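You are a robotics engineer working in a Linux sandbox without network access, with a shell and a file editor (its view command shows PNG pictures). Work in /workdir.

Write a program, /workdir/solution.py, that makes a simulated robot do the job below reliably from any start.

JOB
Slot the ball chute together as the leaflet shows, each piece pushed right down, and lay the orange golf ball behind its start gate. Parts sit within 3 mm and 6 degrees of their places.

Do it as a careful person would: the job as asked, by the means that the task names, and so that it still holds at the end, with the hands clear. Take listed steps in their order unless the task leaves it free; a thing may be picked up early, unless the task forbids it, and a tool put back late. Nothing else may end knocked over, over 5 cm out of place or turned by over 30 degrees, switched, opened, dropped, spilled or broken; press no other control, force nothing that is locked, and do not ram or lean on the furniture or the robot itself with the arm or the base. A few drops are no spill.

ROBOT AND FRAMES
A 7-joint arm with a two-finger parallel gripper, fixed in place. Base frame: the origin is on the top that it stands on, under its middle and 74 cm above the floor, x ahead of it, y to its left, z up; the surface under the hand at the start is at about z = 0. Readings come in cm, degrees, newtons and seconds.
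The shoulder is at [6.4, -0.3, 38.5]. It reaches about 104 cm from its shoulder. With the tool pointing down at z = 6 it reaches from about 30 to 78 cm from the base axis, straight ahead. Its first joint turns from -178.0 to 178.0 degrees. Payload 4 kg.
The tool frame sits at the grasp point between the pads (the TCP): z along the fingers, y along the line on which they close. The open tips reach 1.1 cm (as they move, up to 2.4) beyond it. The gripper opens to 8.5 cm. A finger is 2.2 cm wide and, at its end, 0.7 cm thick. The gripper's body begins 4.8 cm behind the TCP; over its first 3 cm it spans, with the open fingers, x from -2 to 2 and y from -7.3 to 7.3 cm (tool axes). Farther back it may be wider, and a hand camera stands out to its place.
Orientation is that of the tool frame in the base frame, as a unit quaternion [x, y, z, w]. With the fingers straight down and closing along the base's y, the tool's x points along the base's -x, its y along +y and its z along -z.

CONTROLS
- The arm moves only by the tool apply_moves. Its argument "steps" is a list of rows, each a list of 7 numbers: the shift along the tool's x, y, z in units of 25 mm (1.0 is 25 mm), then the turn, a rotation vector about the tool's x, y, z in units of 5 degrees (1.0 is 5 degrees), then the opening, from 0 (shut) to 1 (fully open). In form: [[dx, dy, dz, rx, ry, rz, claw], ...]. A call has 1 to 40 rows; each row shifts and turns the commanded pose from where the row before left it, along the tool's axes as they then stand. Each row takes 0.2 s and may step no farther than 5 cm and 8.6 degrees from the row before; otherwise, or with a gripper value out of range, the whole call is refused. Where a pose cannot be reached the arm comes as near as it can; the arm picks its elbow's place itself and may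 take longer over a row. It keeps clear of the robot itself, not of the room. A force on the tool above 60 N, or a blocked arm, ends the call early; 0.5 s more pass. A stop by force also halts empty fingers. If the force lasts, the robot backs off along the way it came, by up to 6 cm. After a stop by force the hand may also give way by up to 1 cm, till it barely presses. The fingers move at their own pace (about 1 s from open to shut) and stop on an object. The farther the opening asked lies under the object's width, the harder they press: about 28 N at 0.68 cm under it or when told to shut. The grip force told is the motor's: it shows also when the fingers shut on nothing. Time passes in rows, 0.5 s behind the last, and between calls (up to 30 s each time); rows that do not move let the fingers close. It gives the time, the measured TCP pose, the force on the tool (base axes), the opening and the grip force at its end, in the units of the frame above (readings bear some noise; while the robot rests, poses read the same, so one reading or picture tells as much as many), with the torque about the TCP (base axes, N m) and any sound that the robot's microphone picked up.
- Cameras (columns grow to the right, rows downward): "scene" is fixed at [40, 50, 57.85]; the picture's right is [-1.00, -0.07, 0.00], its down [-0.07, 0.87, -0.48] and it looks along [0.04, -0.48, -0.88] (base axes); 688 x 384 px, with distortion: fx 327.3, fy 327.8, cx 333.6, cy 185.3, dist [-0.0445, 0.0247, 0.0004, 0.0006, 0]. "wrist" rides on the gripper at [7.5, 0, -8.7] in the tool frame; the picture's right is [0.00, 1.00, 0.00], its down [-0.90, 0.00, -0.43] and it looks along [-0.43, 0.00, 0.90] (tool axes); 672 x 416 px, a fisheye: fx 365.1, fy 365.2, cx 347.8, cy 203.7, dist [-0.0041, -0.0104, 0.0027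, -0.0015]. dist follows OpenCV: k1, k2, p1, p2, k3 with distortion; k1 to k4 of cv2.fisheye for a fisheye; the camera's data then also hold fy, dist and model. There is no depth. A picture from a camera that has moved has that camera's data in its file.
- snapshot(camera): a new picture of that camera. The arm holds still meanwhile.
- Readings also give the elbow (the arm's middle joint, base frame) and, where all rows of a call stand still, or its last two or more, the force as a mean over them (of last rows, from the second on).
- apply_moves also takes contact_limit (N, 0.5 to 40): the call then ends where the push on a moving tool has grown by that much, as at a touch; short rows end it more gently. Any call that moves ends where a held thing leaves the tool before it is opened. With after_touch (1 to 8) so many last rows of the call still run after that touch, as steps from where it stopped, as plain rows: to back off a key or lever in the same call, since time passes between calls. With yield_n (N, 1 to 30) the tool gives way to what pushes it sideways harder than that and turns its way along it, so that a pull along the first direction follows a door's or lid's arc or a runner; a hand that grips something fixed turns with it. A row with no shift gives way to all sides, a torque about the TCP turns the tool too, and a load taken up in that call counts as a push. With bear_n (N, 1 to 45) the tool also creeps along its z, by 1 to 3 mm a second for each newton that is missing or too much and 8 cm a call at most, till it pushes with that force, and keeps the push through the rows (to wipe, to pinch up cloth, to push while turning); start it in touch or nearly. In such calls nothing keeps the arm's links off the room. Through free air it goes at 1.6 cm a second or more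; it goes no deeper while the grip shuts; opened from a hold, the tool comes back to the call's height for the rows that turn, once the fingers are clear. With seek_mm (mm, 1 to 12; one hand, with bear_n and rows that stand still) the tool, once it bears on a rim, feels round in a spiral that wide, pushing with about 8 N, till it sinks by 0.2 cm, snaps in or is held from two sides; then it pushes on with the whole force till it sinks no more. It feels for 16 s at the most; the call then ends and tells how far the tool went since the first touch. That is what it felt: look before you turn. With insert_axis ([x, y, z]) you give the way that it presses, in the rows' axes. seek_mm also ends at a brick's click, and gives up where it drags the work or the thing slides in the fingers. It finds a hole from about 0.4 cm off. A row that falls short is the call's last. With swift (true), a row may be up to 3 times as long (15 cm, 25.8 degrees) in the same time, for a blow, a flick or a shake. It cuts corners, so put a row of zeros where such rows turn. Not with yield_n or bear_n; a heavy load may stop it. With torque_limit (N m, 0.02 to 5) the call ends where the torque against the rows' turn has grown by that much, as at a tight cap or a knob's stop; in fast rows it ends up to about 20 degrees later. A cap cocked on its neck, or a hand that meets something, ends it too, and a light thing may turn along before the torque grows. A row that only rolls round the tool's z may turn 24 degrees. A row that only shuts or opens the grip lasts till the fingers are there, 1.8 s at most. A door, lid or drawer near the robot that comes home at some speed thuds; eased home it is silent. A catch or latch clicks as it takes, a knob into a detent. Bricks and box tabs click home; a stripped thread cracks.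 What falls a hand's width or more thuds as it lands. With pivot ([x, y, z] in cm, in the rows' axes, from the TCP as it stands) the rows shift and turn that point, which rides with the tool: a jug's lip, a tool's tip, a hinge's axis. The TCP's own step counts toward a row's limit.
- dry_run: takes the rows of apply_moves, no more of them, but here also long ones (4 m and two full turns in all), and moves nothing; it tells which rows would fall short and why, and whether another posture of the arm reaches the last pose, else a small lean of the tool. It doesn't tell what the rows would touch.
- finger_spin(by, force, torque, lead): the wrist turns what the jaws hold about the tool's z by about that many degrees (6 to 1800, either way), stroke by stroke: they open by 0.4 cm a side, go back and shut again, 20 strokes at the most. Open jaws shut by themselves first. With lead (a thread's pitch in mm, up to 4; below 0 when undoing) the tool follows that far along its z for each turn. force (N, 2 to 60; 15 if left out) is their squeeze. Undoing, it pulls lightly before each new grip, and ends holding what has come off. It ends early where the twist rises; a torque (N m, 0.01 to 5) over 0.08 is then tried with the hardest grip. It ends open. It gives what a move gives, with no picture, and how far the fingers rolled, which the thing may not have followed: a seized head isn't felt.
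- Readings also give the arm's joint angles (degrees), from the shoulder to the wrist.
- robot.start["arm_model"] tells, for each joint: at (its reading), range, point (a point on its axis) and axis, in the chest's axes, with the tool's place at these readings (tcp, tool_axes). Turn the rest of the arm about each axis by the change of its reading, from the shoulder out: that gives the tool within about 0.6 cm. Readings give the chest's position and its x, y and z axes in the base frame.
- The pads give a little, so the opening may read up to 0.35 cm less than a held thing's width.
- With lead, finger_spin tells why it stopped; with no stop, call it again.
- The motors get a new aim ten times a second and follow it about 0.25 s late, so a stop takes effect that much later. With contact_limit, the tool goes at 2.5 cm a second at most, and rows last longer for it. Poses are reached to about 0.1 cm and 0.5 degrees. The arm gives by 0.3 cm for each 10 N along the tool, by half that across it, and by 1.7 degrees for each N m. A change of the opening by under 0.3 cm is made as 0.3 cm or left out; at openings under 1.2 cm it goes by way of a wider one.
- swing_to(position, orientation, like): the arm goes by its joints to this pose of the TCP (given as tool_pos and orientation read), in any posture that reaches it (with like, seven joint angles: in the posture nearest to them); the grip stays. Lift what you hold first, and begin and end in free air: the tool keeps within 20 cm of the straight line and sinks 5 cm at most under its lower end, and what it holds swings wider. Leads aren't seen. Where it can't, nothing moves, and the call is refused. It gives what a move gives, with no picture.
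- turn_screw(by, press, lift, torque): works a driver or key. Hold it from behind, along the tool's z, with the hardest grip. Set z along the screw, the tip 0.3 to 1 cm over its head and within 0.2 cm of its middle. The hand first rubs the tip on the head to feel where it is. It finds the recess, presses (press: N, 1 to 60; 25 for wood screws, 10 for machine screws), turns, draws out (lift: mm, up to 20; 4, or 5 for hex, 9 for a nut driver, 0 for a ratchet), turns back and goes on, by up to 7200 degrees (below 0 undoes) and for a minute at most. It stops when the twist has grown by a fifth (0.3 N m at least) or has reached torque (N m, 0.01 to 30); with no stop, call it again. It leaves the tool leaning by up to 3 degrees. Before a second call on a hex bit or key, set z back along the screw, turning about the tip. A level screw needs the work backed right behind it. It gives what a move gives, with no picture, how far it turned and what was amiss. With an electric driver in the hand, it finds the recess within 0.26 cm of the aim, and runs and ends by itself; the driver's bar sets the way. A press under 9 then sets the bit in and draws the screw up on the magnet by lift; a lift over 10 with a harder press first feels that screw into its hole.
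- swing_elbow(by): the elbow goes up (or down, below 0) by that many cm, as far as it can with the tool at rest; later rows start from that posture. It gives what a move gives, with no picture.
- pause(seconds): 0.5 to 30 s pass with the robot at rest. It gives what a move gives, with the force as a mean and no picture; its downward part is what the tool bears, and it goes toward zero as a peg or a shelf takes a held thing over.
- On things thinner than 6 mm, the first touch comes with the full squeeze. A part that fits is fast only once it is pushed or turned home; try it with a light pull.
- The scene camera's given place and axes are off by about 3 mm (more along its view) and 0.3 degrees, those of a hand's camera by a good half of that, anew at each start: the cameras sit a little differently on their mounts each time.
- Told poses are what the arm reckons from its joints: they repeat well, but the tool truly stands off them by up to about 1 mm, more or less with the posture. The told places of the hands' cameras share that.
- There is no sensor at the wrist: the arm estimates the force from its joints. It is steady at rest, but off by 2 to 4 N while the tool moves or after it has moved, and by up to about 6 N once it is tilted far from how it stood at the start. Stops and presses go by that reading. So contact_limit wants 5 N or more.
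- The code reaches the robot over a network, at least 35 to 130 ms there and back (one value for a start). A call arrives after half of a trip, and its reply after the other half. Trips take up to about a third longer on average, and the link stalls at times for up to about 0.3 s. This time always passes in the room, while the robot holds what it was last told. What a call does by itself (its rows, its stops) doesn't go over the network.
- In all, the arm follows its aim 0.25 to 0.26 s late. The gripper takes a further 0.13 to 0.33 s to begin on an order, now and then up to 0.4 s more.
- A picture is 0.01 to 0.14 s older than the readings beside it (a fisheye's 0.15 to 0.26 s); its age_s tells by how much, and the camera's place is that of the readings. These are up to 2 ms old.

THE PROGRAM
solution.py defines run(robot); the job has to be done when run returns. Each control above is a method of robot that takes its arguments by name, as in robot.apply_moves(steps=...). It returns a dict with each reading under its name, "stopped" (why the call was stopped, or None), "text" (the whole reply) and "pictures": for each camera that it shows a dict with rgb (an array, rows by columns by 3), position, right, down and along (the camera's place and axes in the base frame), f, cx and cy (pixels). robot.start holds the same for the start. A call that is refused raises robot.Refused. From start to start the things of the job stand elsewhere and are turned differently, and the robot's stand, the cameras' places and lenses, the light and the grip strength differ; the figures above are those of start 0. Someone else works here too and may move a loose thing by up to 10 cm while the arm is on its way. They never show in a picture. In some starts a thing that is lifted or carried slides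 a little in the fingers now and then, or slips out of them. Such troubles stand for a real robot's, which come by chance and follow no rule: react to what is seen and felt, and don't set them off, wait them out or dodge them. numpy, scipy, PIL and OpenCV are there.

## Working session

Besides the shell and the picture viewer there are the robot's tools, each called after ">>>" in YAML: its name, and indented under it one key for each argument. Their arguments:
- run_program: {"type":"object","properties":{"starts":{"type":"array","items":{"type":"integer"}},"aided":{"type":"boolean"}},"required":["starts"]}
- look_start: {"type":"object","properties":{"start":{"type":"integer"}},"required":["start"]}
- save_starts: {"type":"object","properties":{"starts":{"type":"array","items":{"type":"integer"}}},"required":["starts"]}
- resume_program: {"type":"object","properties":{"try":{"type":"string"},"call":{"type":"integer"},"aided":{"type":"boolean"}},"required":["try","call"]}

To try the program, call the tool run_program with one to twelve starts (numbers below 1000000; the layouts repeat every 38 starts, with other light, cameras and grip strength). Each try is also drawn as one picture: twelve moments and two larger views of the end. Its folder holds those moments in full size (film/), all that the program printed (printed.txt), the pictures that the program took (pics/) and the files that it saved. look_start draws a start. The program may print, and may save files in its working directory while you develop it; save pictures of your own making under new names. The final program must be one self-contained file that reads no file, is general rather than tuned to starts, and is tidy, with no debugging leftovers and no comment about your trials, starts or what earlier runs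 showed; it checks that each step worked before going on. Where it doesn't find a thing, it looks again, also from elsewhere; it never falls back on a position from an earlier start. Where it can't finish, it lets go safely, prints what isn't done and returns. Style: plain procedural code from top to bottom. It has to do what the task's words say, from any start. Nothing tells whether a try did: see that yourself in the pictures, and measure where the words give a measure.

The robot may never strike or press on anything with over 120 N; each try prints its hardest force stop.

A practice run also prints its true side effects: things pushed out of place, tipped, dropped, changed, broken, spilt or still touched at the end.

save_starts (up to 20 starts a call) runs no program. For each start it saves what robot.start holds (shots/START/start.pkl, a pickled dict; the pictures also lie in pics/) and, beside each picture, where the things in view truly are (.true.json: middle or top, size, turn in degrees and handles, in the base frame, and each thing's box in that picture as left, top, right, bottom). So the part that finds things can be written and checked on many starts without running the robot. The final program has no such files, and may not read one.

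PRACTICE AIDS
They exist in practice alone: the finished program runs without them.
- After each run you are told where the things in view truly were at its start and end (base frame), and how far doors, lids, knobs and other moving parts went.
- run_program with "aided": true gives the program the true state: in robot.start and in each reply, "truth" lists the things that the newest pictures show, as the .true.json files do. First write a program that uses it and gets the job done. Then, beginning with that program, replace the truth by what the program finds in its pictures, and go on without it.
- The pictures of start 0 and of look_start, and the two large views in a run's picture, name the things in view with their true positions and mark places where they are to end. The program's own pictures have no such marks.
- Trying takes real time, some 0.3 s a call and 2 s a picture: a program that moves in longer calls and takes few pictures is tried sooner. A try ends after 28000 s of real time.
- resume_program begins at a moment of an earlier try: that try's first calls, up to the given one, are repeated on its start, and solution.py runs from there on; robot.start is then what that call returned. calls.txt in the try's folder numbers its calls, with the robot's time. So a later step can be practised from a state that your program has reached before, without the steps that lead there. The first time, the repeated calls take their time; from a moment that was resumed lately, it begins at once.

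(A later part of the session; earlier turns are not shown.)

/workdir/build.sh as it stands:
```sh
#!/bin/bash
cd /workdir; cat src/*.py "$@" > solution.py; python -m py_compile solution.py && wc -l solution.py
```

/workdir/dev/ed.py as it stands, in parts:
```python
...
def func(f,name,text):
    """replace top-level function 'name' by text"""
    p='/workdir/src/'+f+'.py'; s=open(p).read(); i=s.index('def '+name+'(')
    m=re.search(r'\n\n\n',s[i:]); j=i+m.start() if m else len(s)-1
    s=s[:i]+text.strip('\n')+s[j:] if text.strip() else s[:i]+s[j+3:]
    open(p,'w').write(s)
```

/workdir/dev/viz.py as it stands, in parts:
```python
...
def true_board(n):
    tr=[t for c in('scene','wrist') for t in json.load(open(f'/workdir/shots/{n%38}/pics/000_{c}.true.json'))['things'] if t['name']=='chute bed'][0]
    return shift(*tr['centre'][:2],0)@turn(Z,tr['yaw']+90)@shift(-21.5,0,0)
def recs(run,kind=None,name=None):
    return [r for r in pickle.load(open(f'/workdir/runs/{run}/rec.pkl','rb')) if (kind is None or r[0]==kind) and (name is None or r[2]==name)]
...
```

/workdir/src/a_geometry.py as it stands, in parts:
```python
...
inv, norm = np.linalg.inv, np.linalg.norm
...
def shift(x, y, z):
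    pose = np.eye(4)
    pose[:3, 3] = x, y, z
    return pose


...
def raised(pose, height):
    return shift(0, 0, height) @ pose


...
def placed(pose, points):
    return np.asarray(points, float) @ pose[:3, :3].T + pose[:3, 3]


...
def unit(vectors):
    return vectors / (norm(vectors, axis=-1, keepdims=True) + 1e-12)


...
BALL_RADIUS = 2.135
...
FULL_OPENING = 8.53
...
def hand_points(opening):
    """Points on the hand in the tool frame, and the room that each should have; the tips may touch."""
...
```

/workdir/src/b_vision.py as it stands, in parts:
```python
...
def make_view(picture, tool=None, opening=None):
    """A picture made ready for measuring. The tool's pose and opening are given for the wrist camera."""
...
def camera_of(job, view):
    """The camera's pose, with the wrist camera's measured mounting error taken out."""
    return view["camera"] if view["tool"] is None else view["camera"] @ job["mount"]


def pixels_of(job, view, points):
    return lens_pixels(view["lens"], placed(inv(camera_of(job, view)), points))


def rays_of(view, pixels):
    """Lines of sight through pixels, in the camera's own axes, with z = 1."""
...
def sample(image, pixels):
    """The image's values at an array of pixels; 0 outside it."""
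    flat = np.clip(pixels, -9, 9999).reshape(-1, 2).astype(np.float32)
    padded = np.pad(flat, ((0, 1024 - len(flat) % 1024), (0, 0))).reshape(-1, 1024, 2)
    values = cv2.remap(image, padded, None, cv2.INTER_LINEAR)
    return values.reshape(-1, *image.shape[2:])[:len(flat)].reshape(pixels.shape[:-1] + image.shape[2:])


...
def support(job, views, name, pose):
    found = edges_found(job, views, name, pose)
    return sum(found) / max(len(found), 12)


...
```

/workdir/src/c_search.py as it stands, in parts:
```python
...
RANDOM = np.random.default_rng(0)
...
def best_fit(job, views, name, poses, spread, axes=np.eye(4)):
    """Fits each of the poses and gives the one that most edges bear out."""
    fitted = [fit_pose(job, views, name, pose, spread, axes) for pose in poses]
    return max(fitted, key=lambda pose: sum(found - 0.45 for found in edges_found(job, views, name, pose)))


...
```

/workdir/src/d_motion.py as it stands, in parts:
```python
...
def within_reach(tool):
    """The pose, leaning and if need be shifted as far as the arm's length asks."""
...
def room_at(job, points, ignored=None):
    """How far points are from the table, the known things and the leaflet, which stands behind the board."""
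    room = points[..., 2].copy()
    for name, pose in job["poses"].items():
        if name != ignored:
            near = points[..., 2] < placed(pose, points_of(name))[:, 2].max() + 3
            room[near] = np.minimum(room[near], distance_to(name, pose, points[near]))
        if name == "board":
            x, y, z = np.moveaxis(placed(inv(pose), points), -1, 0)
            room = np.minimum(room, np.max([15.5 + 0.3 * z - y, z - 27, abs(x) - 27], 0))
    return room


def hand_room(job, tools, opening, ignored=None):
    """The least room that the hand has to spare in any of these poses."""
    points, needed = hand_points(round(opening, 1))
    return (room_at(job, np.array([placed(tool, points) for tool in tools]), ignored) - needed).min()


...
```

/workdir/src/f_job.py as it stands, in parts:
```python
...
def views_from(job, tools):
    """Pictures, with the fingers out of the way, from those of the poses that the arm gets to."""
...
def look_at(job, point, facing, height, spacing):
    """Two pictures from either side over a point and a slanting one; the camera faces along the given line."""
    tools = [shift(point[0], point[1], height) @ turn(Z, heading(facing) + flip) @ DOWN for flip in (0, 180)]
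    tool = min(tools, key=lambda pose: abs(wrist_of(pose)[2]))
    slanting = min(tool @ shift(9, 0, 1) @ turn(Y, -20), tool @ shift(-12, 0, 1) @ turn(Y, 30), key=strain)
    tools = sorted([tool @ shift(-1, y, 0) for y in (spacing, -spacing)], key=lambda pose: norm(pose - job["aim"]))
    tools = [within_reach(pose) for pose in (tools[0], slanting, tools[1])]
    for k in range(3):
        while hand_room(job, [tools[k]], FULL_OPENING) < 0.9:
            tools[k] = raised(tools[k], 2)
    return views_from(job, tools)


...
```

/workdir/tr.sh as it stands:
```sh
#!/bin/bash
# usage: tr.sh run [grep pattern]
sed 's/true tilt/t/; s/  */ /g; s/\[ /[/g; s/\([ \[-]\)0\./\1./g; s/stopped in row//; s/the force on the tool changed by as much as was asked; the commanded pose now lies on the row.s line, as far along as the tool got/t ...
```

```bash
cd /workdir && cat > t5.py <<'E'
from dev.viz import *
B=true_board(20)
for r in recs('015_start20','inspect','ball'):
    for v in r[4]:
        tool=v[1]; pts=placed(inv(B)@tool,hand_points(8.5)[0]); print(r[1],placed(inv(B),tool[:3,3]),pts[pts[:,1].argmax()])
names={}
for n in range(38):
    B=true_board(n)
    for c in('scene','wrist'):
        for t in json.load(open(f'/workdir/shots/{n}/pics/000_{c}.true.json'))['things']:
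            names.setdefault(t['name'],[]).append(np.r_[placed(inv(B),t['centre']),t['size']] if 'centre' in t else np.zeros(6))
for k,v in names.items(): print(k,len(v),np.min(v,0),np.max(v,0))
E
python t5.py; ./tr.sh 015_start20 . 150 | sed -n 2,14p
```

```text
417 [16.62 42.10 29.85] [15.23 51.95 38.82]
417 [38.38 43.13 28.75] [31.84 52.16 36.17]
463 [ 0.09 -9.43 17.91] [ 1.97 -3.16 30.19]
463 [10.97  1.71 16.60] [14.02 24.40 44.92]
463 [22.12 -9.12 18.41] [23.39 -2.58 30.62]
485 [18.78 41.46 29.60] [16.95 51.80 37.92]
485 [-2.84 42.12 30.22] [-4.31 51.96 39.19]
521 [ 3.00 -9.42 18.00] [ 5.05 -3.11 30.23]
521 [13.91  1.61 16.56] [17.33 24.34 44.81]
521 [24.96 -9.23 18.20] [23.84 -1.65 53.80]
 32 44 inspect tall brace True .8 moved [-.26 .17 .23 .00 -.04 -.02] ERR [-.12 -.04 -.02] t 0 yaw -180.0
 32 44 PLAN tall brace pinch [.00 7.80 -.00 90.00 .00 .00] seat [-8.50 .00 .00 69.28 -69.28 -69.28] wrist [47.01 31.74 -51.64] [40.30 23.05 -68.47] 0s
 36 53 fingers 0 .64 35.5 [-.3, .5, -.4] [64.7, 47.3, 20.3, 102.4, -26.7, 35.1, -28.0]
 41 57 grip tall brace .92 [.00 -.01 .03 .00 .22 -.00] .64 ERR [-.02 -.01 -.11] t 0 yaw -180.0
 45 60 grip tall brace .87 [-.02 .01 -.02 -.00 -.28 -.00] .64 ERR [-.01 -.07 -.06] t 0 yaw -180.0
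 45 60 carrier base True .8 [-.06 .07 .00 .00 -.00 .06] ERR [-.10 -.01 -.03] t 0 yaw 90.0
 53 69 STOP  8: touch [-.6, .1, .4] [82.6, 40.9, 20.1, 115.9, -28.7, 28.1, -41.1]
 55 72 grip tall brace .88 [.03 -.04 -.03 -.00 .18 -.00] .64 ERR [.02 -.06 -.13] t 0 yaw -180.0
 55 72 BLOCKED tall brace [.00 -.00 -.00] miss [.03 -.01 1.04] [-.6, .1, .1]
 59 75 grip tall brace .86 [.02 .06 .04 .00 -.05 -.00] .64 ERR [.06 -.03 -.06] t 0 yaw -180.0
 59 75 carrier base True .8 [-.02 -.02 .00 .00 -.00 .01] ERR [-.12 -.03 -.03] t 0 yaw 90.0
 68 86 grip tall brace .89 [-.02 -.02 -.01 -.00 -.24 -.00] .64 ERR [.05 -.07 -.02] t 0 yaw -180.0
 68 86 lower tall brace [.00 -.00 -.00] miss [.07 .01 -.05] [-2.0, -1.8, 12.4]Traceback (most recent call last):
  File "/workdir/t5.py", line 11, in <module>
    names.setdefault(t['name'],[]).append(np.r_[placed(inv(B),t['centre']),t['size']] if 'centre' in t else np.zeros(6))
                                                                           ~^^^^^^^^
KeyError: 'size'
```

```bash
cd /workdir && cat > t5.py <<'E'
from dev.ed import *
func('c_search','find_ball','''
def find_ball(job, views, centre):
    """Tries each orange patch over the table as the ball, at about the distance that its size tells."""
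    guesses = []
    for view in views:
        hue, saturation, value = cv2.split(cv2.cvtColor(view["image"], cv2.COLOR_RGB2HSV))
        orange = ((hue > 12) & (hue < 37) & (saturation > 0.58) & (value > 50)).astype(np.uint8)
        for patch in cv2.findContours(orange, cv2.RETR_EXTERNAL, cv2.CHAIN_APPROX_NONE)[0]:
            rim = patch[sample(view["free"], patch) > 0]
            if cv2.contourArea(patch) > 150 and len(rim) > 25:
                rays = unit(rays_of(view, rim))
                cones = np.linalg.pinv(RANDOM.choice(rays, (200, 3))).sum(2)
                angles = np.arccos(np.clip(rays @ unit(cones).T, -1, 1))
                widths = np.arccos(np.clip(1 / norm(cones, axis=1), 0, 0.9999))
                best = (abs(angles - widths) < 0.003).sum(0).argmax()
                distances = BALL_RADIUS / np.sin(widths[best] + np.array([0, 0.004, 0.008]))
                guesses += list(placed(camera_of(job, view), unit(cones[best]) * distances[:, None]))
    guesses = [shift(*guess) for guess in guesses if guess[2] > 0]
    return best_fit(job, views, "ball", [shift(*centre), *guesses], (2, 2, 2, 0.01, 0.01, 0.01))
''')
E
python t5.py; cat > t5.py <<'E'
from dev.viz import *
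import os
for run in ['015_start20','015_start25','015_start11','015_start12']:
  for r in recs(run,'inspect'):
    tr=[t for t in r[7] if 'ball' in t['name']]
    if not tr: continue
    job=r[3]; views=[make_view(*v) for v in r[4]]; job['poses'].pop('ball',None)
    t=time.time(); p=find_ball(job,views,job['poses']['board'][:3,3])
    c=np.array(tr[0]['centre']); v=views[-1]; px=pixels_of(job,v,c).astype(int)
    hsv=cv2.cvtColor(v['image'],cv2.COLOR_RGB2HSV)[max(px[1]-8,0):px[1]+8,max(px[0]-8,0):px[0]+8].reshape(-1,3)
    print(run[4:],r[1],r[2][:6],p[:3,3]-c,round(support(job,views,'ball',p),2),round(time.time()-t,1),np.median(hsv,0) if len(hsv) else '')
E
python t5.py
```

```text
start20 32 tall b [ 0.02 -0.10 -0.00] 0.79 0.2 [ 21.83   0.68 187.64]
start20 84 tall b [-0.02 -0.21 -0.07] 0.92 0.1 [ 28.87   0.15 143.32]
start20 96 short  [ 0.04 -0.09 -0.04] 0.81 0.3 [ 21.63   0.66 190.14]
start20 143 short  [ 0.11 -0.10  0.02] 1.0 0.1 [ 28.64   0.15 149.68]
start20 155 bed [ 0.12 -0.05  0.02] 0.85 0.2 [ 22.76   0.73 159.52]
start20 203 bed [ 0.09 -0.13 -0.01] 0.97 0.1 [ 27.85   0.16 134.40]
start20 215 first  [-8.94 -9.04 -4.03] 0.0 0.1 [ 26.19   0.16 135.33]
start20 262 first  [ 0.21 -0.48  0.68] 0.83 0.1 [ 26.73   0.18 131.81]
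start20 274 second [-8.94 -9.04 -4.03] 0.0 0.1 [ 26.57   0.17 175.90]
start20 328 second [ 0.00 -0.01 -0.17] 0.93 0.1 [ 26.34   0.21 112.91]
start20 340 gate [ 0.07 -0.09 -0.05] 0.91 0.2 [ 21.38   0.66 194.01]
start20 407 gate [ 0.11 -0.11 -0.05] 1.0 0.1 [ 27.41   0.18 110.01]
start20 417 ball [-8.94 -8.94 -4.03] 0.0 0.0 
start20 463 ball [ 0.07 -0.06 -0.06] 0.84 0.3 [ 23.22   0.73 182.32]
start20 485 ball [-8.94 -8.94 -4.03] 0.0 0.0 
start20 521 ball [ 0.09 -0.08 -0.13] 0.84 0.2 [ 23.06   0.74 181.21]
start25 33 tall b [ 0.03 -0.09 -0.04] 0.82 0.3 [ 22.47   0.76 193.39]
start25 74 tall b [-0.07 -0.11 -0.03] 0.96 0.1 [ 29.14   0.35 173.48]
start25 86 short  [ 0.06 -0.04 -0.15] 0.9 0.3 [ 23.39   0.74 194.51]
start25 130 short  [-0.08 -0.21  0.16] 0.96 0.2 [ 22.92   0.38 133.24]
start25 142 bed [ 0.00 -0.08 -0.21] 0.97 0.2 [ 21.90   0.79 182.99]
start25 189 bed [-0.05 -0.10 -0.07] 1.0 0.2 [ 27.70   0.37 121.50]
start25 201 first  [-13.74  -2.10  18.34] 0.17 0.1 [ 28.36   0.35 153.51]
start25 252 first  [ 0.38  0.77 -1.78] 0.58 0.1 [ 27.68   0.38 104.34]
start25 264 second [-12.77  -0.13  -4.10] 0.0 0.1 [ 28.87   0.36 182.57]
start25 318 second [-0.03 -0.07 -0.20] 0.99 0.3 [ 26.26   0.39 108.43]
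start25 330 gate [-0.01 -0.18 -0.15] 0.9 0.3 [ 24.48   0.73 200.61]
start25 374 gate [-0.06 -0.18 -0.10] 0.97 0.2 [ 24.84   0.38 131.78]
start25 386 ball [ 0.01 -0.16 -0.19] 0.94 0.3 [ 23.90   0.79 200.93]
start25 427 ball [-0.00 -0.16 -0.11] 0.97 0.3 [ 26.05   0.73 187.20]
start11 32 tall b [-0.05  0.08  0.05] 0.97 0.4 [ 20.30   0.78 183.57]
start11 75 tall b [-0.12  0.07  0.03] 0.98 0.2 [ 25.92   0.37 136.78]
start11 87 short  [-0.07  0.06  0.03] 0.92 0.4 [ 20.28   0.77 190.41]
start11 135 short  [-0.05  0.07  0.03] 1.0 0.3 [ 25.97   0.36 149.28]
start11 147 bed [-0.04  0.03 -0.03] 0.97 0.5 [ 20.47   0.80 177.47]
start11 190 bed [-0.05  0.08  0.00] 1.0 0.3 [ 24.49   0.38 138.38]
start11 202 first  [-9.09 -8.92 -4.00] 0.0 0.1 [ 24.80   0.38 143.47]
start11 250 first  [-79.25   5.09  -1.90] 1.0 0.3 [ 24.57   0.38 120.10]
start11 262 second [-9.09 -8.92 -4.00] 0.0 0.1 [ 25.67   0.38 177.50]
start11 311 second [-0.12  0.15 -0.13] 0.99 0.5 [ 23.71   0.40 113.17]
start11 323 gate [-0.08  0.05 -0.07] 0.9 0.6 [ 20.25   0.76 196.96]
start11 372 gate [-0.08  0.11 -0.03] 1.0 0.4 [ 23.07   0.37 103.64]
start11 384 ball [-0.07  0.07 -0.10] 0.88 0.6 [ 20.80   0.77 206.31]
start11 426 ball [-0.10  0.05 -0.01] 0.99 0.5 [ 20.75   0.77 201.51]
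start12 33 tall b [-0.06  0.09  0.01] 0.84 0.4 [ 20.18   0.77 182.87]
start12 70 tall b [-0.08 -0.03  0.05] 0.92 0.2 [ 20.60   0.85 126.21]
start12 82 short  [-0.07  0.11 -0.03] 0.89 0.3 [ 21.50   0.80 193.71]
start12 124 short  [-0.02  0.07 -0.03] 0.97 0.3 [ 23.60   0.37 140.92]
start12 136 bed [-0.04  0.11 -0.09] 0.95 0.4 [ 20.54   0.80 188.74]
start12 190 bed [-0.05  0.09 -0.07] 0.97 0.3 [ 22.42   0.39 125.03]
start12 202 first  [-9.08 -8.89 -4.05] 0.0 0.1 [ 22.84   0.38 144.82]
start12 241 first  [-0.01  0.02  0.13] 1.0 0.3 [ 22.15   0.39 106.47]
start12 253 second [-9.08 -8.89 -4.05] 0.0 0.1 [ 23.34   0.38 174.81]
start12 302 second [-0.08  0.14 -0.13] 1.0 0.4 [ 21.34   0.40 103.51]
start12 314 gate [-0.06  0.11 -0.04] 0.98 0.4 [ 20.65   0.78 196.70]
start12 365 gate [-0.03  0.09 -0.04] 0.97 0.2 [20.88  0.40 95.11]
start12 377 ball [-0.09  0.13 -0.14] 0.98 0.4 [ 21.94   0.77 207.27]
start12 422 ball [-0.09 -0.01 -0.06] 0.94 0.4 [ 21.26   0.78 196.64]
```

```bash
cd /workdir && cat > t5.py <<'E'
from dev.viz import *
r=[r for r in recs('015_start11','inspect') if r[1]==250][0]
job=r[3]; views=[make_view(*v) for v in r[4]]; job['poses'].pop('ball',None)
p=find_ball(job,views,job['poses']['board'][:3,3]); print(placed(inv(job['poses']['board']),p[:3,3]))
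ims=[]
for v in views:
    im=v['lens']['rgb'].copy(); px=pixels_of(job,v,p[:3,3]).astype(int); cv2.circle(im,tuple(px),25,(0,255,0),1); ims.append(im)
cv2.imwrite('/tmp/b1.png',cv2.resize(np.hstack(ims),None,fx=.7,fy=.7)[...,::-1])
E
python t5.py
```

```text
[14.19 70.74  1.95]
```

View /tmp/b1.png

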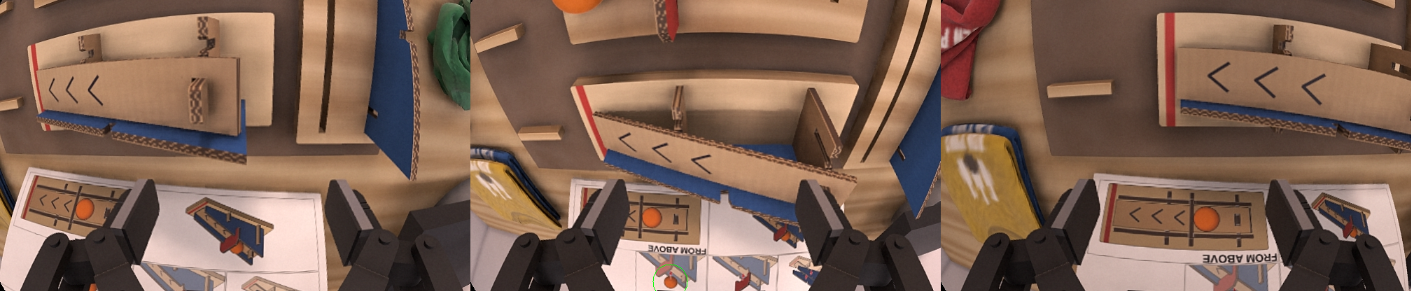

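```bash
cd /workdir && cat > t5.py <<'E'
from dev.ed import *
sub('c_search','''    guesses = [shift(*guess) for guess in guesses if guess[2] > 0]
''','''    guesses = [shift(*guess) for guess in guesses if room_at(job, guess[None], "ball")[0] > -1]
''')
sub('c_search','Tries each orange patch over the table as the ball, at about the distance that its size tells.','Tries each orange patch as the ball, at the distance that its size tells, if there is room for it there.')
sub('d_motion','''            room = np.minimum(room, np.max([15.5 + 0.3 * z - y, z - 27, abs(x) - 27], 0))
''','''            room = np.min([room, np.max([15.5 + 0.3 * z - y, z - 27, abs(x) - 27], 0), 46 - y], 0)
''')
sub('d_motion','How far points are from the table, the known things and the leaflet, which stands behind the board.','How far points are from the table, the known things, and the leaflet and the wall behind the board.')
sub('f_job','''    tools = [within_reach(pose) for pose in (tools[0], slanting, tools[1])]
    for k in range(3):
        while hand_room(job, [tools[k]], FULL_OPENING) < 0.9:
            tools[k] = raised(tools[k], 2)
    return views_from(job, tools)
''','''    clear = []
    for tool in (tools[0], slanting, tools[1]):
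        higher = (within_reach(raised(tool, extra)) for extra in range(0, 20, 2))
        clear += itertools.islice((pose for pose in higher if hand_room(job, [pose], FULL_OPENING) > 0.9), 1)
    return views_from(job, clear)
''')
E
python t5.py; ./build.sh
```

```text
1236 solution.py
```

>>> run_program:
  starts: [59,75]

```text
start 59: the program ran to its end; ended at 473 s after 433 calls; force stops 0; side effects: none; picture: runs/016_start59/film.png
truly, at the start (base frame, cm): tall brace middle [35.0, 47.0, 6.8], turned -180.0 degrees; short brace middle [35.0, 53.0, 3.2], turned -180.0 degrees; chute bed middle [26.0, 77.5, 2.3], turned 0.0 degrees; chute side middle [26.0, 32.5, 6.3], turned 0.0 degrees; chute side middle [26.0, 37.5, 6.3], turned 0.0 degrees; start gate middle [35.0, 59.0, 3.9], turned -180.0 degrees; orange golf ball middle [35.0, 65.0, 4.0], turned 90.0 degrees; chute base middle [20.5, 56.0, 1.5], turned 90.0 degrees; chute work board middle [26.0, 56.0, 1.3], turned 90.0 degrees; ball chute leaflet middle [-4.6, 58.6, 13.3], turned 84.0 degrees; green long-sleeved shirt middle [26.9, 14.9, 2.6], its own corners (two of the hem, then the upper outer ends) [[31.5, 15.5, 0.3], [32.0, 11.1, 0.1], [24.4, 8.8, 1.6], [19.0, 18.5, 0.4]], the middle of its top edge [23.6, 5.1, 0.2], 17% lying open
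truly, at the end (base frame, cm): tall brace middle [20.5, 47.4, 7.0], turned 180.0 degrees; short brace middle [20.5, 58.9, 3.3], turned 180.0 degrees; chute bed middle [20.5, 56.3, 6.8], turned 90.0 degrees; chute side middle [23.3, 56.2, 7.7], turned 90.0 degrees; chute side middle [17.6, 56.2, 7.7], turned 90.0 degrees; start gate middle [20.5, 55.3, 9.6], turned 180.0 degrees; orange golf ball middle [20.4, 52.9, 10.6], turned 136.0 degrees; chute base middle [20.5, 55.9, 1.5], turned 90.0 degrees; chute work board middle [26.0, 55.9, 1.3], turned 90.0 degrees; ball chute leaflet middle [-4.6, 58.6, 13.3], turned 84.0 degrees; folded t-shirt middle [3.8, 95.0, 3.1], turned 91.0 degrees; red t-shirt middle [29.8, 98.0, 2.2], its own corners (two of the hem, then the upper outer ends) [[34.8, 100.4, 0.3], [29.4, 97.4, 0.2], [26.5, 104.2, 0.1], [34.2, 86.5, 0.1]], the middle of its top edge [25.2, 94.5, 0.2], 22% lying open; folded t-shirt middle [3.9, 95.8, 1.0], turned 89.0 degrees
The chute is slotted together and the ball lies behind its gate.

start 75: the program ran to its end; ended at 469 s after 422 calls; force stops 0; side effects: none; picture: runs/016_start75/film.png
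truly, at the start (base frame, cm): tall brace middle [35.0, 47.0, 6.8], turned -180.0 degrees; short brace middle [35.0, 53.0, 3.2], turned 180.0 degrees; chute bed middle [26.0, 77.5, 2.3], turned 0.0 degrees; chute side middle [26.0, 32.5, 6.3], turned 0.0 degrees; chute side middle [26.0, 37.5, 6.3], turned 0.0 degrees; start gate middle [35.0, 59.0, 3.9], turned 180.0 degrees; orange golf ball middle [35.0, 65.0, 4.0], turned 90.0 degrees; green long-sleeved shirt middle [26.9, 14.9, 2.6], its own corners (two of the hem, then the upper outer ends) [[31.5, 15.5, 0.3], [32.0, 11.1, 0.1], [24.4, 8.8, 1.6], [19.0, 18.5, 0.4]], the middle of its top edge [23.6, 5.1, 0.2], 17% lying open; chute work board middle [26.0, 56.0, 1.3], turned 90.0 degrees; chute base middle [20.5, 56.0, 1.5], turned 90.0 degrees
truly, at the end (base frame, cm): tall brace middle [20.5, 47.5, 7.0], turned -180.0 degrees; short brace middle [20.5, 59.0, 3.3], turned -180.0 degrees; chute bed middle [20.4, 56.5, 6.8], turned 90.0 degrees; chute side middle [23.4, 56.3, 7.7], turned 90.0 degrees; chute side middle [17.6, 56.2, 7.7], turned 90.0 degrees; start gate middle [20.5, 55.3, 9.6], turned -180.0 degrees; orange golf ball middle [20.3, 53.0, 10.6], turned 142.0 degrees; chute work board middle [26.0, 56.0, 1.3], turned 90.0 degrees; chute base middle [20.4, 55.9, 1.5], turned 90.0 degrees; ball chute leaflet middle [-0.6, 55.3, 13.3], turned 89.0 degrees; green long-sleeved shirt middle [26.9, 14.9, 2.6], its own corners (two of the hem, then the upper outer ends) [[31.5, 15.5, 0.3], [32.0, 11.1, 0.1], [24.4, 8.8, 1.6], [19.0, 18.5, 0.4]], the middle of its top edge [23.6, 5.1, 0.2], 17% lying open
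The chute is slotted together and the ball lies behind its gate.
```

```bash
cd /workdir && grep -l -i "left the tool\|slipped" runs/*/printed.txt runs/*/trace.txt 2>/dev/null; for f in $(grep -l -i "left the tool" runs/*/printed.txt runs/*/*.txt 2>/dev/null | sort -u); do echo $f; grep -i -B2 -m1 "left the tool" $f | cut -c1-200; done; ls runs | tr '\n' ' '
```

```text
runs/010_start12/printed.txt
runs/010_start20/printed.txt
runs/010_start21/printed.txt
runs/010_start12/printed.txt
(2, 'chute bed') l24 stopped in row 4: the held thing left the tool; the commanded pose is now the measured one
runs/010_start20/printed.txt
(1, 'short brace') over stopped in row 4: the held thing left the tool; the commanded pose is now the measured one
runs/010_start21/printed.txt
{'stops so far': 1}
{'stops so far': 1}
(2, 'chute bed') h-0.10 stopped in row 9: the held thing left the tool; the commanded pose is now the measured one
003_start0 004_start1 005_start16 006_start1 007_start1 008_start16 009_start0 009_start10 009_start14 009_start2 009_start3 009_start5 009_start8 009_start9 010_start11 010_start12 010_start13 010_start15 010_start17 010_start18 010_start19 010_start20 010_start21 010_start4 010_start6 010_start7 011_start21 012_start24 013_start16 013_start25 014_start16 014_start25 015_start11 015_start12 015_start20 015_start25 016_start59 016_start75 
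```

```bash
cd /workdir && ./build.sh dev/trace.py
```

```text
1311 solution.py
```

>>> run_program:
  starts: [40,41,42,43,44,45,46,47,48,51,52,54]
  aided: true

```text
start 40: the program ran to its end; ended at 487 s after 453 calls; force stops 0; side effects: none; picture: runs/017_start40/film.png
truly, at the start (base frame, cm): tall brace middle [40.0, 37.0, 6.8], turned -180.0 degrees; short brace middle [40.0, 43.0, 3.2], turned -180.0 degrees; chute bed middle [31.0, 67.5, 2.3], turned 0.0 degrees; chute side middle [31.0, 22.5, 6.3], turned 0.0 degrees; chute side middle [31.0, 27.5, 6.3], turned 0.0 degrees; start gate middle [40.0, 49.0, 3.9], turned -180.0 degrees; orange golf ball middle [40.0, 55.0, 4.0], turned 90.0 degrees; chute work board middle [31.0, 46.0, 1.3], turned 90.0 degrees; green long-sleeved shirt middle [31.9, 4.9, 2.6], its own corners (two of the hem, then the upper outer ends) [[36.5, 5.5, 0.3], [37.0, 1.1, 0.1], [29.4, -1.2, 1.6], [24.0, 8.5, 0.4]], the middle of its top edge [28.6, -4.9, 0.2], 17% lying open; chute base middle [25.5, 46.0, 1.5], turned 90.0 degrees
truly, at the end (base frame, cm): tall brace middle [25.5, 37.6, 7.0], turned -180.0 degrees; short brace middle [25.4, 49.1, 3.3], turned -180.0 degrees; chute bed middle [25.4, 46.6, 6.8], turned 90.0 degrees; chute side middle [28.3, 46.4, 7.7], turned 90.0 degrees; chute side middle [22.6, 46.4, 7.7], turned 90.0 degrees; start gate middle [25.4, 45.4, 9.5], turned -180.0 degrees; orange golf ball middle [25.5, 43.1, 10.6], turned 141.0 degrees; chute work board middle [31.0, 46.0, 1.3], turned 90.0 degrees; chute base middle [25.5, 46.1, 1.5], turned 90.0 degrees; ball chute leaflet middle [1.5, 49.2, 13.3], turned 85.0 degrees; green long-sleeved shirt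 middle [31.9, 4.9, 2.6], its own corners (two of the hem, then the upper outer ends) [[36.5, 5.5, 0.3], [37.0, 1.1, 0.1], [29.4, -1.2, 1.6], [24.0, 8.5, 0.4]], the middle of its top edge [28.6, -4.9, 0.2], 17% lying open
The chute is slotted together and the ball lies behind its gate.

start 41: the program ran to its end; ended at 511 s after 443 calls; force stops 0; side effects: none; picture: runs/017_start41/film.png
truly, at the start (base frame, cm): tall brace middle [35.0, 37.0, 6.8], turned -180.0 degrees; short brace middle [35.0, 43.0, 3.2], turned -180.0 degrees; chute bed middle [26.0, 67.5, 2.3], turned 0.0 degrees; chute side middle [26.0, 22.5, 6.3], turned 0.0 degrees; chute side middle [26.0, 27.5, 6.3], turned 0.0 degrees; start gate middle [35.0, 49.0, 3.9], turned -180.0 degrees; orange golf ball middle [35.0, 55.0, 4.0], turned 90.0 degrees; chute base middle [20.5, 46.0, 1.5], turned 90.0 degrees; chute work board middle [26.0, 46.0, 1.3], turned 90.0 degrees; ball chute leaflet middle [-3.6, 47.0, 13.3], turned 80.0 degrees
truly, at the end (base frame, cm): tall brace middle [20.5, 37.5, 7.0], turned -180.0 degrees; short brace middle [20.4, 49.0, 3.3], turned -180.0 degrees; chute bed middle [20.4, 46.5, 6.8], turned 91.0 degrees; chute side middle [23.3, 46.3, 7.7], turned 90.0 degrees; chute side middle [17.6, 46.3, 7.7], turned 90.0 degrees; start gate middle [20.5, 45.4, 9.5], turned -180.0 degrees; orange golf ball middle [20.6, 43.0, 10.6], turned 141.0 degrees; chute work board middle [26.0, 46.0, 1.3], turned 90.0 degrees; chute base middle [20.5, 46.0, 1.5], turned 90.0 degrees; ball chute leaflet middle [-3.6, 47.0, 13.3], turned 80.0 degrees; green long-sleeved shirt middle [26.9, 4.9, 2.6], its own corners (two of the hem, then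 the upper outer ends) [[31.5, 5.5, 0.3], [32.0, 1.1, 0.1], [24.4, -1.2, 1.6], [19.0, 8.5, 0.4]], the middle of its top edge [23.6, -4.9, 0.2], 17% lying open
The chute is slotted together and the ball lies behind its gate.

start 42: the program ran to its end; ended at 500 s after 436 calls; force stops 0; side effects: none; picture: runs/017_start42/film.png
truly, at the start (base frame, cm): tall brace middle [54.4, 4.9, 6.8], turned 135.0 degrees; short brace middle [58.7, 9.2, 3.2], turned 135.0 degrees; chute bed middle [69.7, 32.9, 2.3], turned -45.0 degrees; chute side middle [37.8, 1.1, 6.3], turned -45.0 degrees; chute side middle [41.4, 4.6, 6.3], turned -45.0 degrees; start gate middle [62.9, 13.4, 3.9], turned 135.0 degrees; orange golf ball middle [67.2, 17.7, 4.0], turned 45.0 degrees; ball chute leaflet middle [30.7, 36.4, 13.3], turned 53.0 degrees
truly, at the end (base frame, cm): tall brace middle [44.6, 15.5, 7.0], turned 135.0 degrees; short brace middle [52.7, 23.7, 3.3], turned 135.0 degrees; chute bed middle [50.9, 22.0, 6.8], turned 46.0 degrees; chute side middle [52.8, 19.8, 7.7], turned 45.0 degrees; chute side middle [48.8, 23.8, 7.7], turned 45.0 degrees; start gate middle [50.1, 21.1, 9.5], turned 135.0 degrees; orange golf ball middle [48.5, 19.4, 10.6], turned 97.0 degrees; chute work board middle [54.5, 17.7, 1.3], turned 45.0 degrees; chute base middle [50.6, 21.6, 1.5], turned 45.0 degrees; ball chute leaflet middle [30.7, 36.4, 13.3], turned 53.0 degrees; green long-sleeved shirt middle [26.0, -12.0, 2.6], its own corners (two of the hem, then the upper outer ends) [[29.7, -14.9, 0.3], [26.9, -18.3, 0.1], [19.9, -14.6, 1.6], [23.0, -3.9, 0.4]], the middle of its top edge [16.7, -16.6, 0.2], 17% lying open
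The chute is slotted together and the ball lies behind its gate.

start 43: the program ran to its end; ended at 477 s after 423 calls; force stops 0; side effects: none; picture: runs/017_start43/film.png
truly, at the start (base frame, cm): tall brace middle [61.5, 12.0, 6.8], turned 135.0 degrees; short brace middle [65.8, 16.3, 3.2], turned 135.0 degrees; chute bed middle [76.7, 40.0, 2.3], turned -45.0 degrees; chute side middle [44.9, 8.1, 6.3], turned -45.0 degrees; chute side middle [48.4, 11.7, 6.3], turned -45.0 degrees; start gate middle [70.0, 20.5, 3.9], turned 135.0 degrees; orange golf ball middle [74.2, 24.7, 4.0], turned 45.0 degrees; green long-sleeved shirt middle [33.1, -5.0, 2.6], its own corners (two of the hem, then the upper outer ends) [[36.8, -7.8, 0.3], [34.0, -11.2, 0.1], [27.0, -7.5, 1.6], [30.1, 3.2, 0.4]], the middle of its top edge [23.8, -9.5, 0.2], 17% lying open; chute work board middle [61.5, 24.7, 1.3], turned 45.0 degrees; chute base middle [57.6, 28.6, 1.5], turned 45.0 degrees
truly, at the end (base frame, cm): tall brace middle [51.7, 22.7, 7.0], turned 135.0 degrees; short brace middle [59.8, 30.9, 3.3], turned 135.0 degrees; chute bed middle [58.0, 29.1, 6.8], turned 45.0 degrees; chute side middle [59.9, 26.9, 7.7], turned 45.0 degrees; chute side middle [55.9, 30.9, 7.7], turned 45.0 degrees; start gate middle [57.2, 28.3, 9.6], turned 135.0 degrees; orange golf ball middle [55.5, 26.7, 10.6], turned 179.0 degrees; chute work board middle [61.5, 24.8, 1.3], turned 45.0 degrees; chute base middle [57.7, 28.7, 1.5], turned 45.0 degrees; ball chute leaflet middle [45.1, 46.9, 13.3], turned 43.0 degrees; green long-sleeved shirt middle [33.1, -5.0, 2.6], its own corners (two of the hem, then the upper outer ends) [[36.8, -7.8, 0.3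], [34.0, -11.2, 0.1], [27.0, -7.5, 1.6], [30.1, 3.2, 0.4]], the middle of its top edge [23.8, -9.5, 0.2], 17% lying open
The chute is slotted together and the ball lies behind its gate.

start 44: the program ran to its end; ended at 485 s after 428 calls; force stops 0; side effects: none; picture: runs/017_start44/film.png
truly, at the start (base frame, cm): tall brace middle [54.4, 4.9, 6.8], turned 135.0 degrees; short brace middle [58.7, 9.2, 3.2], turned 135.0 degrees; chute bed middle [69.7, 32.9, 2.3], turned -45.0 degrees; chute side middle [37.8, 1.1, 6.3], turned -45.0 degrees; chute side middle [41.4, 4.6, 6.3], turned -45.0 degrees; start gate middle [62.9, 13.4, 3.9], turned 135.0 degrees; orange golf ball middle [67.2, 17.7, 4.0], turned 45.0 degrees; ball chute leaflet middle [31.0, 34.6, 13.3], turned 39.0 degrees; chute base middle [50.6, 21.6, 1.5], turned 45.0 degrees; chute work board middle [54.5, 17.7, 1.3], turned 45.0 degrees; folded t-shirt middle [66.4, 60.9, 3.1], turned 46.0 degrees; folded t-shirt middle [67.1, 61.4, 1.0], turned 44.0 degrees
truly, at the end (base frame, cm): tall brace middle [44.6, 15.5, 7.0], turned 135.0 degrees; short brace middle [52.7, 23.6, 3.3], turned 135.0 degrees; chute bed middle [51.0, 21.9, 6.8], turned 45.0 degrees; chute side middle [52.8, 19.7, 7.7], turned 45.0 degrees; chute side middle [48.8, 23.7, 7.7], turned 45.0 degrees; start gate middle [50.1, 21.0, 9.5], turned 135.0 degrees; orange golf ball middle [48.4, 19.4, 10.7], turned 96.0 degrees; chute work board middle [54.5, 17.7, 1.3], turned 45.0 degrees; chute base middle [50.6, 21.5, 1.5], turned 45.0 degrees; ball chute leaflet middle [31.0, 34.6, 13.3], turned 39.0 degrees; green long-sleeved shirt middle [26.0, -12.0, 2.6], its own corners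 (two of the hem, then the upper outer ends) [[29.7, -14.9, 0.3], [26.9, -18.3, 0.1], [19.9, -14.6, 1.6], [23.0, -3.9, 0.4]], the middle of its top edge [16.7, -16.6, 0.2], 17% lying open
The chute is slotted together and the ball lies behind its gate.

start 45: the program ran to its end; ended at 529 s after 476 calls; force stops 0; side effects: none; picture: runs/017_start45/film.png
truly, at the start (base frame, cm): tall brace middle [54.4, 4.9, 6.8], turned 135.0 degrees; short brace middle [58.7, 9.2, 3.2], turned 135.0 degrees; chute bed middle [69.7, 32.9, 2.3], turned -45.0 degrees; chute side middle [37.8, 1.1, 6.3], turned -45.0 degrees; chute side middle [41.4, 4.6, 6.3], turned -45.0 degrees; start gate middle [62.9, 13.4, 3.9], turned 135.0 degrees; orange golf ball middle [67.2, 17.7, 4.0], turned 45.0 degrees; chute work board middle [54.5, 17.7, 1.3], turned 45.0 degrees; chute base middle [50.6, 21.6, 1.5], turned 45.0 degrees; ball chute leaflet middle [34.6, 39.9, 13.3], turned 42.0 degrees; green long-sleeved shirt middle [26.0, -12.0, 2.6], its own corners (two of the hem, then the upper outer ends) [[29.7, -14.9, 0.3], [26.9, -18.3, 0.1], [19.9, -14.6, 1.6], [23.0, -3.9, 0.4]], the middle of its top edge [16.7, -16.6, 0.2], 17% lying open
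truly, at the end (base frame, cm): tall brace middle [44.6, 15.6, 7.0], turned 135.0 degrees; short brace middle [52.7, 23.7, 3.3], turned 135.0 degrees; chute bed middle [50.9, 21.9, 6.8], turned 45.0 degrees; chute side middle [52.8, 19.8, 7.7], turned 45.0 degrees; chute side middle [48.8, 23.8, 7.7], turned 45.0 degrees; start gate middle [50.1, 21.1, 9.6], turned 135.0 degrees; orange golf ball middle [48.5, 19.4, 10.6], turned 91.0 degrees; chute work board middle [54.5, 17.7, 1.3], turned 45.0 degrees; chute base middle [50.6, 21.6, 1.5], turned 45.0 degrees; ball chute leaflet middle [34.6, 39.9, 13.3], turned 42.0 degrees; green long-sleeved shirt middle [26.0, -12.0, 2.6], its own corners (two of the hem, then the upper outer ends) [[29.7, -14.9, 0.3], [26.9, -18.3, 0.1], [19.9, -14.6, 1.6], [23.0, -3.9, 0.4]], the middle of its top edge [16.7, -16.6, 0.2], 17% lying open
The chute is slotted together and the ball lies behind its gate.

start 46: the program ran to its end; ended at 514 s after 439 calls; force stops 0; side effects: none; picture: runs/017_start46/film.png
truly, at the start (base frame, cm): tall brace middle [35.0, 42.0, 6.8], turned -180.0 degrees; short brace middle [35.0, 48.0, 3.2], turned -180.0 degrees; chute bed middle [26.0, 72.5, 2.3], turned 0.0 degrees; chute side middle [26.0, 27.5, 6.3], turned 0.0 degrees; chute side middle [26.0, 32.5, 6.3], turned 0.0 degrees; start gate middle [35.0, 54.0, 3.9], turned -180.0 degrees; orange golf ball middle [35.0, 60.0, 4.0], turned 90.0 degrees; chute work board middle [26.0, 51.0, 1.3], turned 90.0 degrees; chute base middle [20.5, 51.0, 1.5], turned 90.0 degrees; ball chute leaflet middle [-2.7, 46.3, 13.3], turned 88.0 degrees
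truly, at the end (base frame, cm): tall brace middle [20.4, 42.5, 7.0], turned 180.0 degrees; short brace middle [20.4, 54.0, 3.3], turned 180.0 degrees; chute bed middle [20.3, 51.4, 6.8], turned 90.0 degrees; chute side middle [23.3, 51.3, 7.7], turned 90.0 degrees; chute side middle [17.6, 51.3, 7.7], turned 90.0 degrees; start gate middle [20.4, 50.3, 9.6], turned -180.0 degrees; orange golf ball middle [20.5, 48.0, 10.6], turned 142.0 degrees; chute work board middle [26.0, 51.0, 1.3], turned 90.0 degrees; chute base middle [20.5, 51.0, 1.5], turned 90.0 degrees; ball chute leaflet middle [-2.7, 46.3, 13.3], turned 88.0 degrees; green long-sleeved shirt middle [26.9, 9.9, 2.6], its own corners (two of the hem, then the upper outer ends) [[31.5, 10.5, 0.3], [32.0, 6.1, 0.1], [24.4, 3.8, 1.6], [19.0, 13.5, 0.4]], the middle of its top edge [23.6, 0.1, 0.2], 17% lying open
The chute is slotted together and the ball lies behind its gate.

start 47: the program ran to its end; ended at 614 s after 442 calls; force stops 0; side effects: none; picture: runs/017_start47/film.png
truly, at the start (base frame, cm): tall brace middle [40.0, 42.0, 6.8], turned -180.0 degrees; short brace middle [40.0, 48.0, 3.2], turned -180.0 degrees; chute bed middle [31.0, 72.5, 2.3], turned 0.0 degrees; chute side middle [31.0, 27.5, 6.3], turned 0.0 degrees; chute side middle [31.0, 32.5, 6.3], turned 0.0 degrees; start gate middle [40.0, 54.0, 3.9], turned -180.0 degrees; orange golf ball middle [40.0, 60.0, 4.0], turned 90.0 degrees; green long-sleeved shirt middle [31.9, 9.9, 2.6], its own corners (two of the hem, then the upper outer ends) [[36.5, 10.5, 0.3], [37.0, 6.1, 0.1], [29.4, 3.8, 1.6], [24.0, 13.5, 0.4]], the middle of its top edge [28.6, 0.1, 0.2], 17% lying open; chute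 work board middle [31.0, 51.0, 1.3], turned 90.0 degrees
truly, at the end (base frame, cm): tall brace middle [25.5, 42.5, 7.0], turned -180.0 degrees; short brace middle [25.5, 54.0, 3.4], turned -180.0 degrees; chute bed middle [30.1, 77.8, 1.4], turned 0.0 degrees; chute side middle [31.0, 27.5, 6.3], turned 0.0 degrees; chute side middle [31.0, 32.5, 6.3], turned 0.0 degrees; start gate middle [40.0, 54.0, 3.9], turned -180.0 degrees; orange golf ball middle [40.0, 60.0, 4.0], turned 90.0 degrees; red t-shirt middle [34.8, 93.0, 2.2], its own corners (two of the hem, then the upper outer ends) [[39.8, 95.4, 0.3], [34.4, 92.4, 0.2], [31.5, 99.2, 0.1], [39.2, 81.5, 0.1]], the middle of its top edge [30.2, 89.5, 0.2], 22% lying open; chute base middle [25.5, 51.0, 1.5], turned 90.0 degrees; chute work board middle [31.0, 51.0, 1.3], turned 90.0 degrees; folded t-shirt middle [8.8, 90.0, 3.1], turned 91.0 degrees; folded t-shirt middle [8.9, 90.8, 1.0], turned 89.0 degrees
bed: it would not go down into its place
bed: the hand can't get hold of it where it lies
bed: the hand can't get hold of it where it lies
bed: the hand can't get hold of it where it lies
bed: the hand can't get hold of it where it lies
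bed: the hand can't get hold of it where it lies
bed: the hand can't get hold of it where it lies
bed: the hand can't get hold of it where it lies
bed: the hand can't get hold of it where it lies
bed: the hand can't get hold of it where it lies
bed: the hand can't get hold of it where it lies
bed: the hand can't get hold of it where it lies
Stopped: no way was found to seat the bed. Not in place: bed, first side, second side, gate, ball.

start 48: the program ran to its end; ended at 494 s after 437 calls; force stops 0; side effects: none; picture: runs/017_start48/film.png
truly, at the start (base frame, cm): tall brace middle [40.0, 32.0, 6.8], turned -180.0 degrees; short brace middle [40.0, 38.0, 3.2], turned 180.0 degrees; chute bed middle [31.0, 62.5, 2.3], turned 0.0 degrees; chute side middle [31.0, 17.5, 6.3], turned 0.0 degrees; chute side middle [31.0, 22.5, 6.3], turned 0.0 degrees; start gate middle [40.0, 44.0, 3.9], turned 180.0 degrees; orange golf ball middle [40.0, 50.0, 4.0], turned 90.0 degrees; green long-sleeved shirt middle [31.9, -0.1, 2.6], its own corners (two of the hem, then the upper outer ends) [[36.5, 0.5, 0.3], [37.0, -3.9, 0.1], [29.4, -6.2, 1.6], [24.0, 3.5, 0.4]], the middle of its top edge [28.6, -9.9, 0.2], 17% lying open; chute work board middle [31.0, 41.0, 1.3], turned 90.0 degrees; chute base middle [25.5, 41.0, 1.5], turned 90.0 degrees
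truly, at the end (base frame, cm): tall brace middle [25.5, 32.4, 7.0], turned -180.0 degrees; short brace middle [25.5, 43.9, 3.3], turned -180.0 degrees; chute bed middle [25.5, 41.4, 6.8], turned 90.0 degrees; chute side middle [28.4, 41.2, 7.7], turned 90.0 degrees; chute side middle [22.6, 41.2, 7.7], turned 90.0 degrees; start gate middle [25.5, 40.2, 9.5], turned -180.0 degrees; orange golf ball middle [25.5, 37.9, 10.7], turned 142.0 degrees; chute work board middle [31.0, 40.9, 1.3], turned 90.0 degrees; chute base middle [25.5, 40.9, 1.5], turned 90.0 degrees; ball chute leaflet middle [0.2, 43.7, 13.3], turned 96.0 degrees; green long-sleeved shirt middle [31.9, -0.1, 2.6], its own corners (two of the hem, then the upper outer ends) [[36.5, 0.5, 0.3], [37.0, -3.9, 0.1], [29.4, -6.2, 1.6], [24.0, 3.5, 0.4]], the middle of its top edge [28.6, -9.9, 0.2], 17% lying open
The chute is slotted together and the ball lies behind its gate.

start 51: the program ran to its end; ended at 521 s after 443 calls; force stops 0; side effects: none; picture: runs/017_start51/film.png
truly, at the start (base frame, cm): tall brace middle [54.4, 4.9, 6.8], turned 135.0 degrees; short brace middle [58.7, 9.2, 3.2], turned 135.0 degrees; chute bed middle [69.7, 32.9, 2.3], turned -45.0 degrees; chute side middle [37.8, 1.1, 6.3], turned -45.0 degrees; chute side middle [41.4, 4.6, 6.3], turned -45.0 degrees; start gate middle [62.9, 13.4, 3.9], turned 135.0 degrees; orange golf ball middle [67.2, 17.7, 4.0], turned 45.0 degrees; ball chute leaflet middle [31.9, 37.5, 13.3], turned 51.0 degrees; chute base middle [50.6, 21.6, 1.5], turned 45.0 degrees; chute work board middle [54.5, 17.7, 1.3], turned 45.0 degrees
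truly, at the end (base frame, cm): tall brace middle [44.5, 15.6, 7.0], turned 135.0 degrees; short brace middle [52.7, 23.7, 3.3], turned 135.0 degrees; chute bed middle [50.9, 21.9, 6.8], turned 45.0 degrees; chute side middle [52.7, 19.8, 7.7], turned 45.0 degrees; chute side middle [48.8, 23.8, 7.7], turned 45.0 degrees; start gate middle [50.0, 21.2, 9.5], turned 135.0 degrees; orange golf ball middle [48.5, 19.4, 10.6], turned 95.0 degrees; chute work board middle [54.5, 17.7, 1.3], turned 45.0 degrees; chute base middle [50.6, 21.5, 1.5], turned 45.0 degrees; ball chute leaflet middle [31.9, 37.5, 13.3], turned 51.0 degrees; green long-sleeved shirt middle [26.0, -12.0, 2.6], its own corners (two of the hem, then the upper outer ends) [[29.7, -14.9, 0.3], [26.9, -18.3, 0.1], [19.9, -14.6, 1.6], [23.0, -3.9, 0.4]], the middle of its top edge [16.7, -16.6, 0.2], 17% lying open
The chute is slotted together and the ball lies behind its gate.

start 52: the program ran to its end; ended at 522 s after 448 calls; force stops 0; side effects: none; picture: runs/017_start52/film.png
truly, at the start (base frame, cm): tall brace middle [35.0, 47.0, 6.8], turned -180.0 degrees; short brace middle [35.0, 53.0, 3.2], turned -180.0 degrees; chute bed middle [26.0, 77.5, 2.3], turned 0.0 degrees; chute side middle [26.0, 32.5, 6.3], turned 0.0 degrees; chute side middle [26.0, 37.5, 6.3], turned 0.0 degrees; start gate middle [35.0, 59.0, 3.9], turned -180.0 degrees; orange golf ball middle [35.0, 65.0, 4.0], turned 90.0 degrees; ball chute leaflet middle [-0.7, 53.5, 13.3], turned 91.0 degrees; chute base middle [20.5, 56.0, 1.5], turned 90.0 degrees; chute work board middle [26.0, 56.0, 1.3], turned 90.0 degrees
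truly, at the end (base frame, cm): tall brace middle [20.5, 47.4, 7.0], turned 180.0 degrees; short brace middle [20.5, 58.9, 3.3], turned 180.0 degrees; chute bed middle [20.5, 56.4, 6.8], turned 90.0 degrees; chute side middle [23.3, 56.2, 7.7], turned 90.0 degrees; chute side middle [17.6, 56.2, 7.7], turned 90.0 degrees; start gate middle [20.4, 55.3, 9.5], turned 180.0 degrees; orange golf ball middle [20.6, 52.9, 10.6], turned 136.0 degrees; chute base middle [20.5, 55.9, 1.5], turned 90.0 degrees; ball chute leaflet middle [-0.7, 53.5, 13.3], turned 91.0 degrees; chute work board middle [26.0, 56.0, 1.3], turned 90.0 degrees; folded t-shirt middle [3.8, 95.0, 3.1], turned 91.0 degrees; red t-shirt middle [29.8, 98.0, 2.2], its own corners (two of the hem, then the upper outer ends) [[34.8, 100.4, 0.3], [29.4, 97.4, 0.2], [26.5, 104.2, 0.1], [34.2, 86.5, 0.1]], the middle of its top edge [25.2, 94.5, 0.2], 22% lying open; folded t-shirt middle [3.9, 95.8, 1.0], turned 89.0 degrees
The chute is slotted together and the ball lies behind its gate.

start 54: the program ran to its end; ended at 622 s after 559 calls; force stops 0; side effects: none; picture: runs/017_start54/film.png
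truly, at the start (base frame, cm): tall brace middle [40.0, 32.0, 6.8], turned -180.0 degrees; short brace middle [40.0, 38.0, 3.2], turned -180.0 degrees; chute bed middle [31.0, 62.5, 2.3], turned 0.0 degrees; chute side middle [31.0, 17.5, 6.3], turned 0.0 degrees; chute side middle [31.0, 22.5, 6.3], turned 0.0 degrees; start gate middle [40.0, 44.0, 3.9], turned -180.0 degrees; orange golf ball middle [40.0, 50.0, 4.0], turned 90.0 degrees; chute work board middle [31.0, 41.0, 1.3], turned 90.0 degrees; chute base middle [25.5, 41.0, 1.5], turned 90.0 degrees; ball chute leaflet middle [3.9, 45.5, 13.3], turned 93.0 degrees
truly, at the end (base frame, cm): tall brace middle [19.5, 29.5, 7.1], turned 84.0 degrees; short brace middle [25.4, 43.7, 3.4], turned -180.0 degrees; chute bed middle [28.3, 28.4, 6.9], turned -8.0 degrees; chute side middle [27.9, 25.7, 7.9], turned -6.0 degrees; chute side middle [28.6, 31.5, 7.7], turned -6.0 degrees; start gate middle [27.3, 28.7, 9.6], turned 84.0 degrees; orange golf ball middle [25.0, 29.5, 10.7], turned 25.0 degrees; chute base middle [25.5, 40.8, 1.5], turned 90.0 degrees; chute work board middle [31.0, 41.0, 1.3], turned 90.0 degrees; ball chute leaflet middle [3.9, 45.5, 13.3], turned 93.0 degrees
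ball: the hand can't get hold of it where it lies
ball: the hand can't get hold of it where it lies
ball: the hand can't get hold of it where it lies
ball: the hand can't get hold of it where it lies
ball: the hand can't get hold of it where it lies
ball: the hand can't get hold of it where it lies
ball: the hand can't get hold of it where it lies
ball: the hand can't get hold of it where it lies
ball: the hand can't get hold of it where it lies
ball: the hand can't get hold of it where it lies
ball: the hand can't get hold of it where it lies
Stopped: no way was found to seat the ball. Not in place: ball.
```

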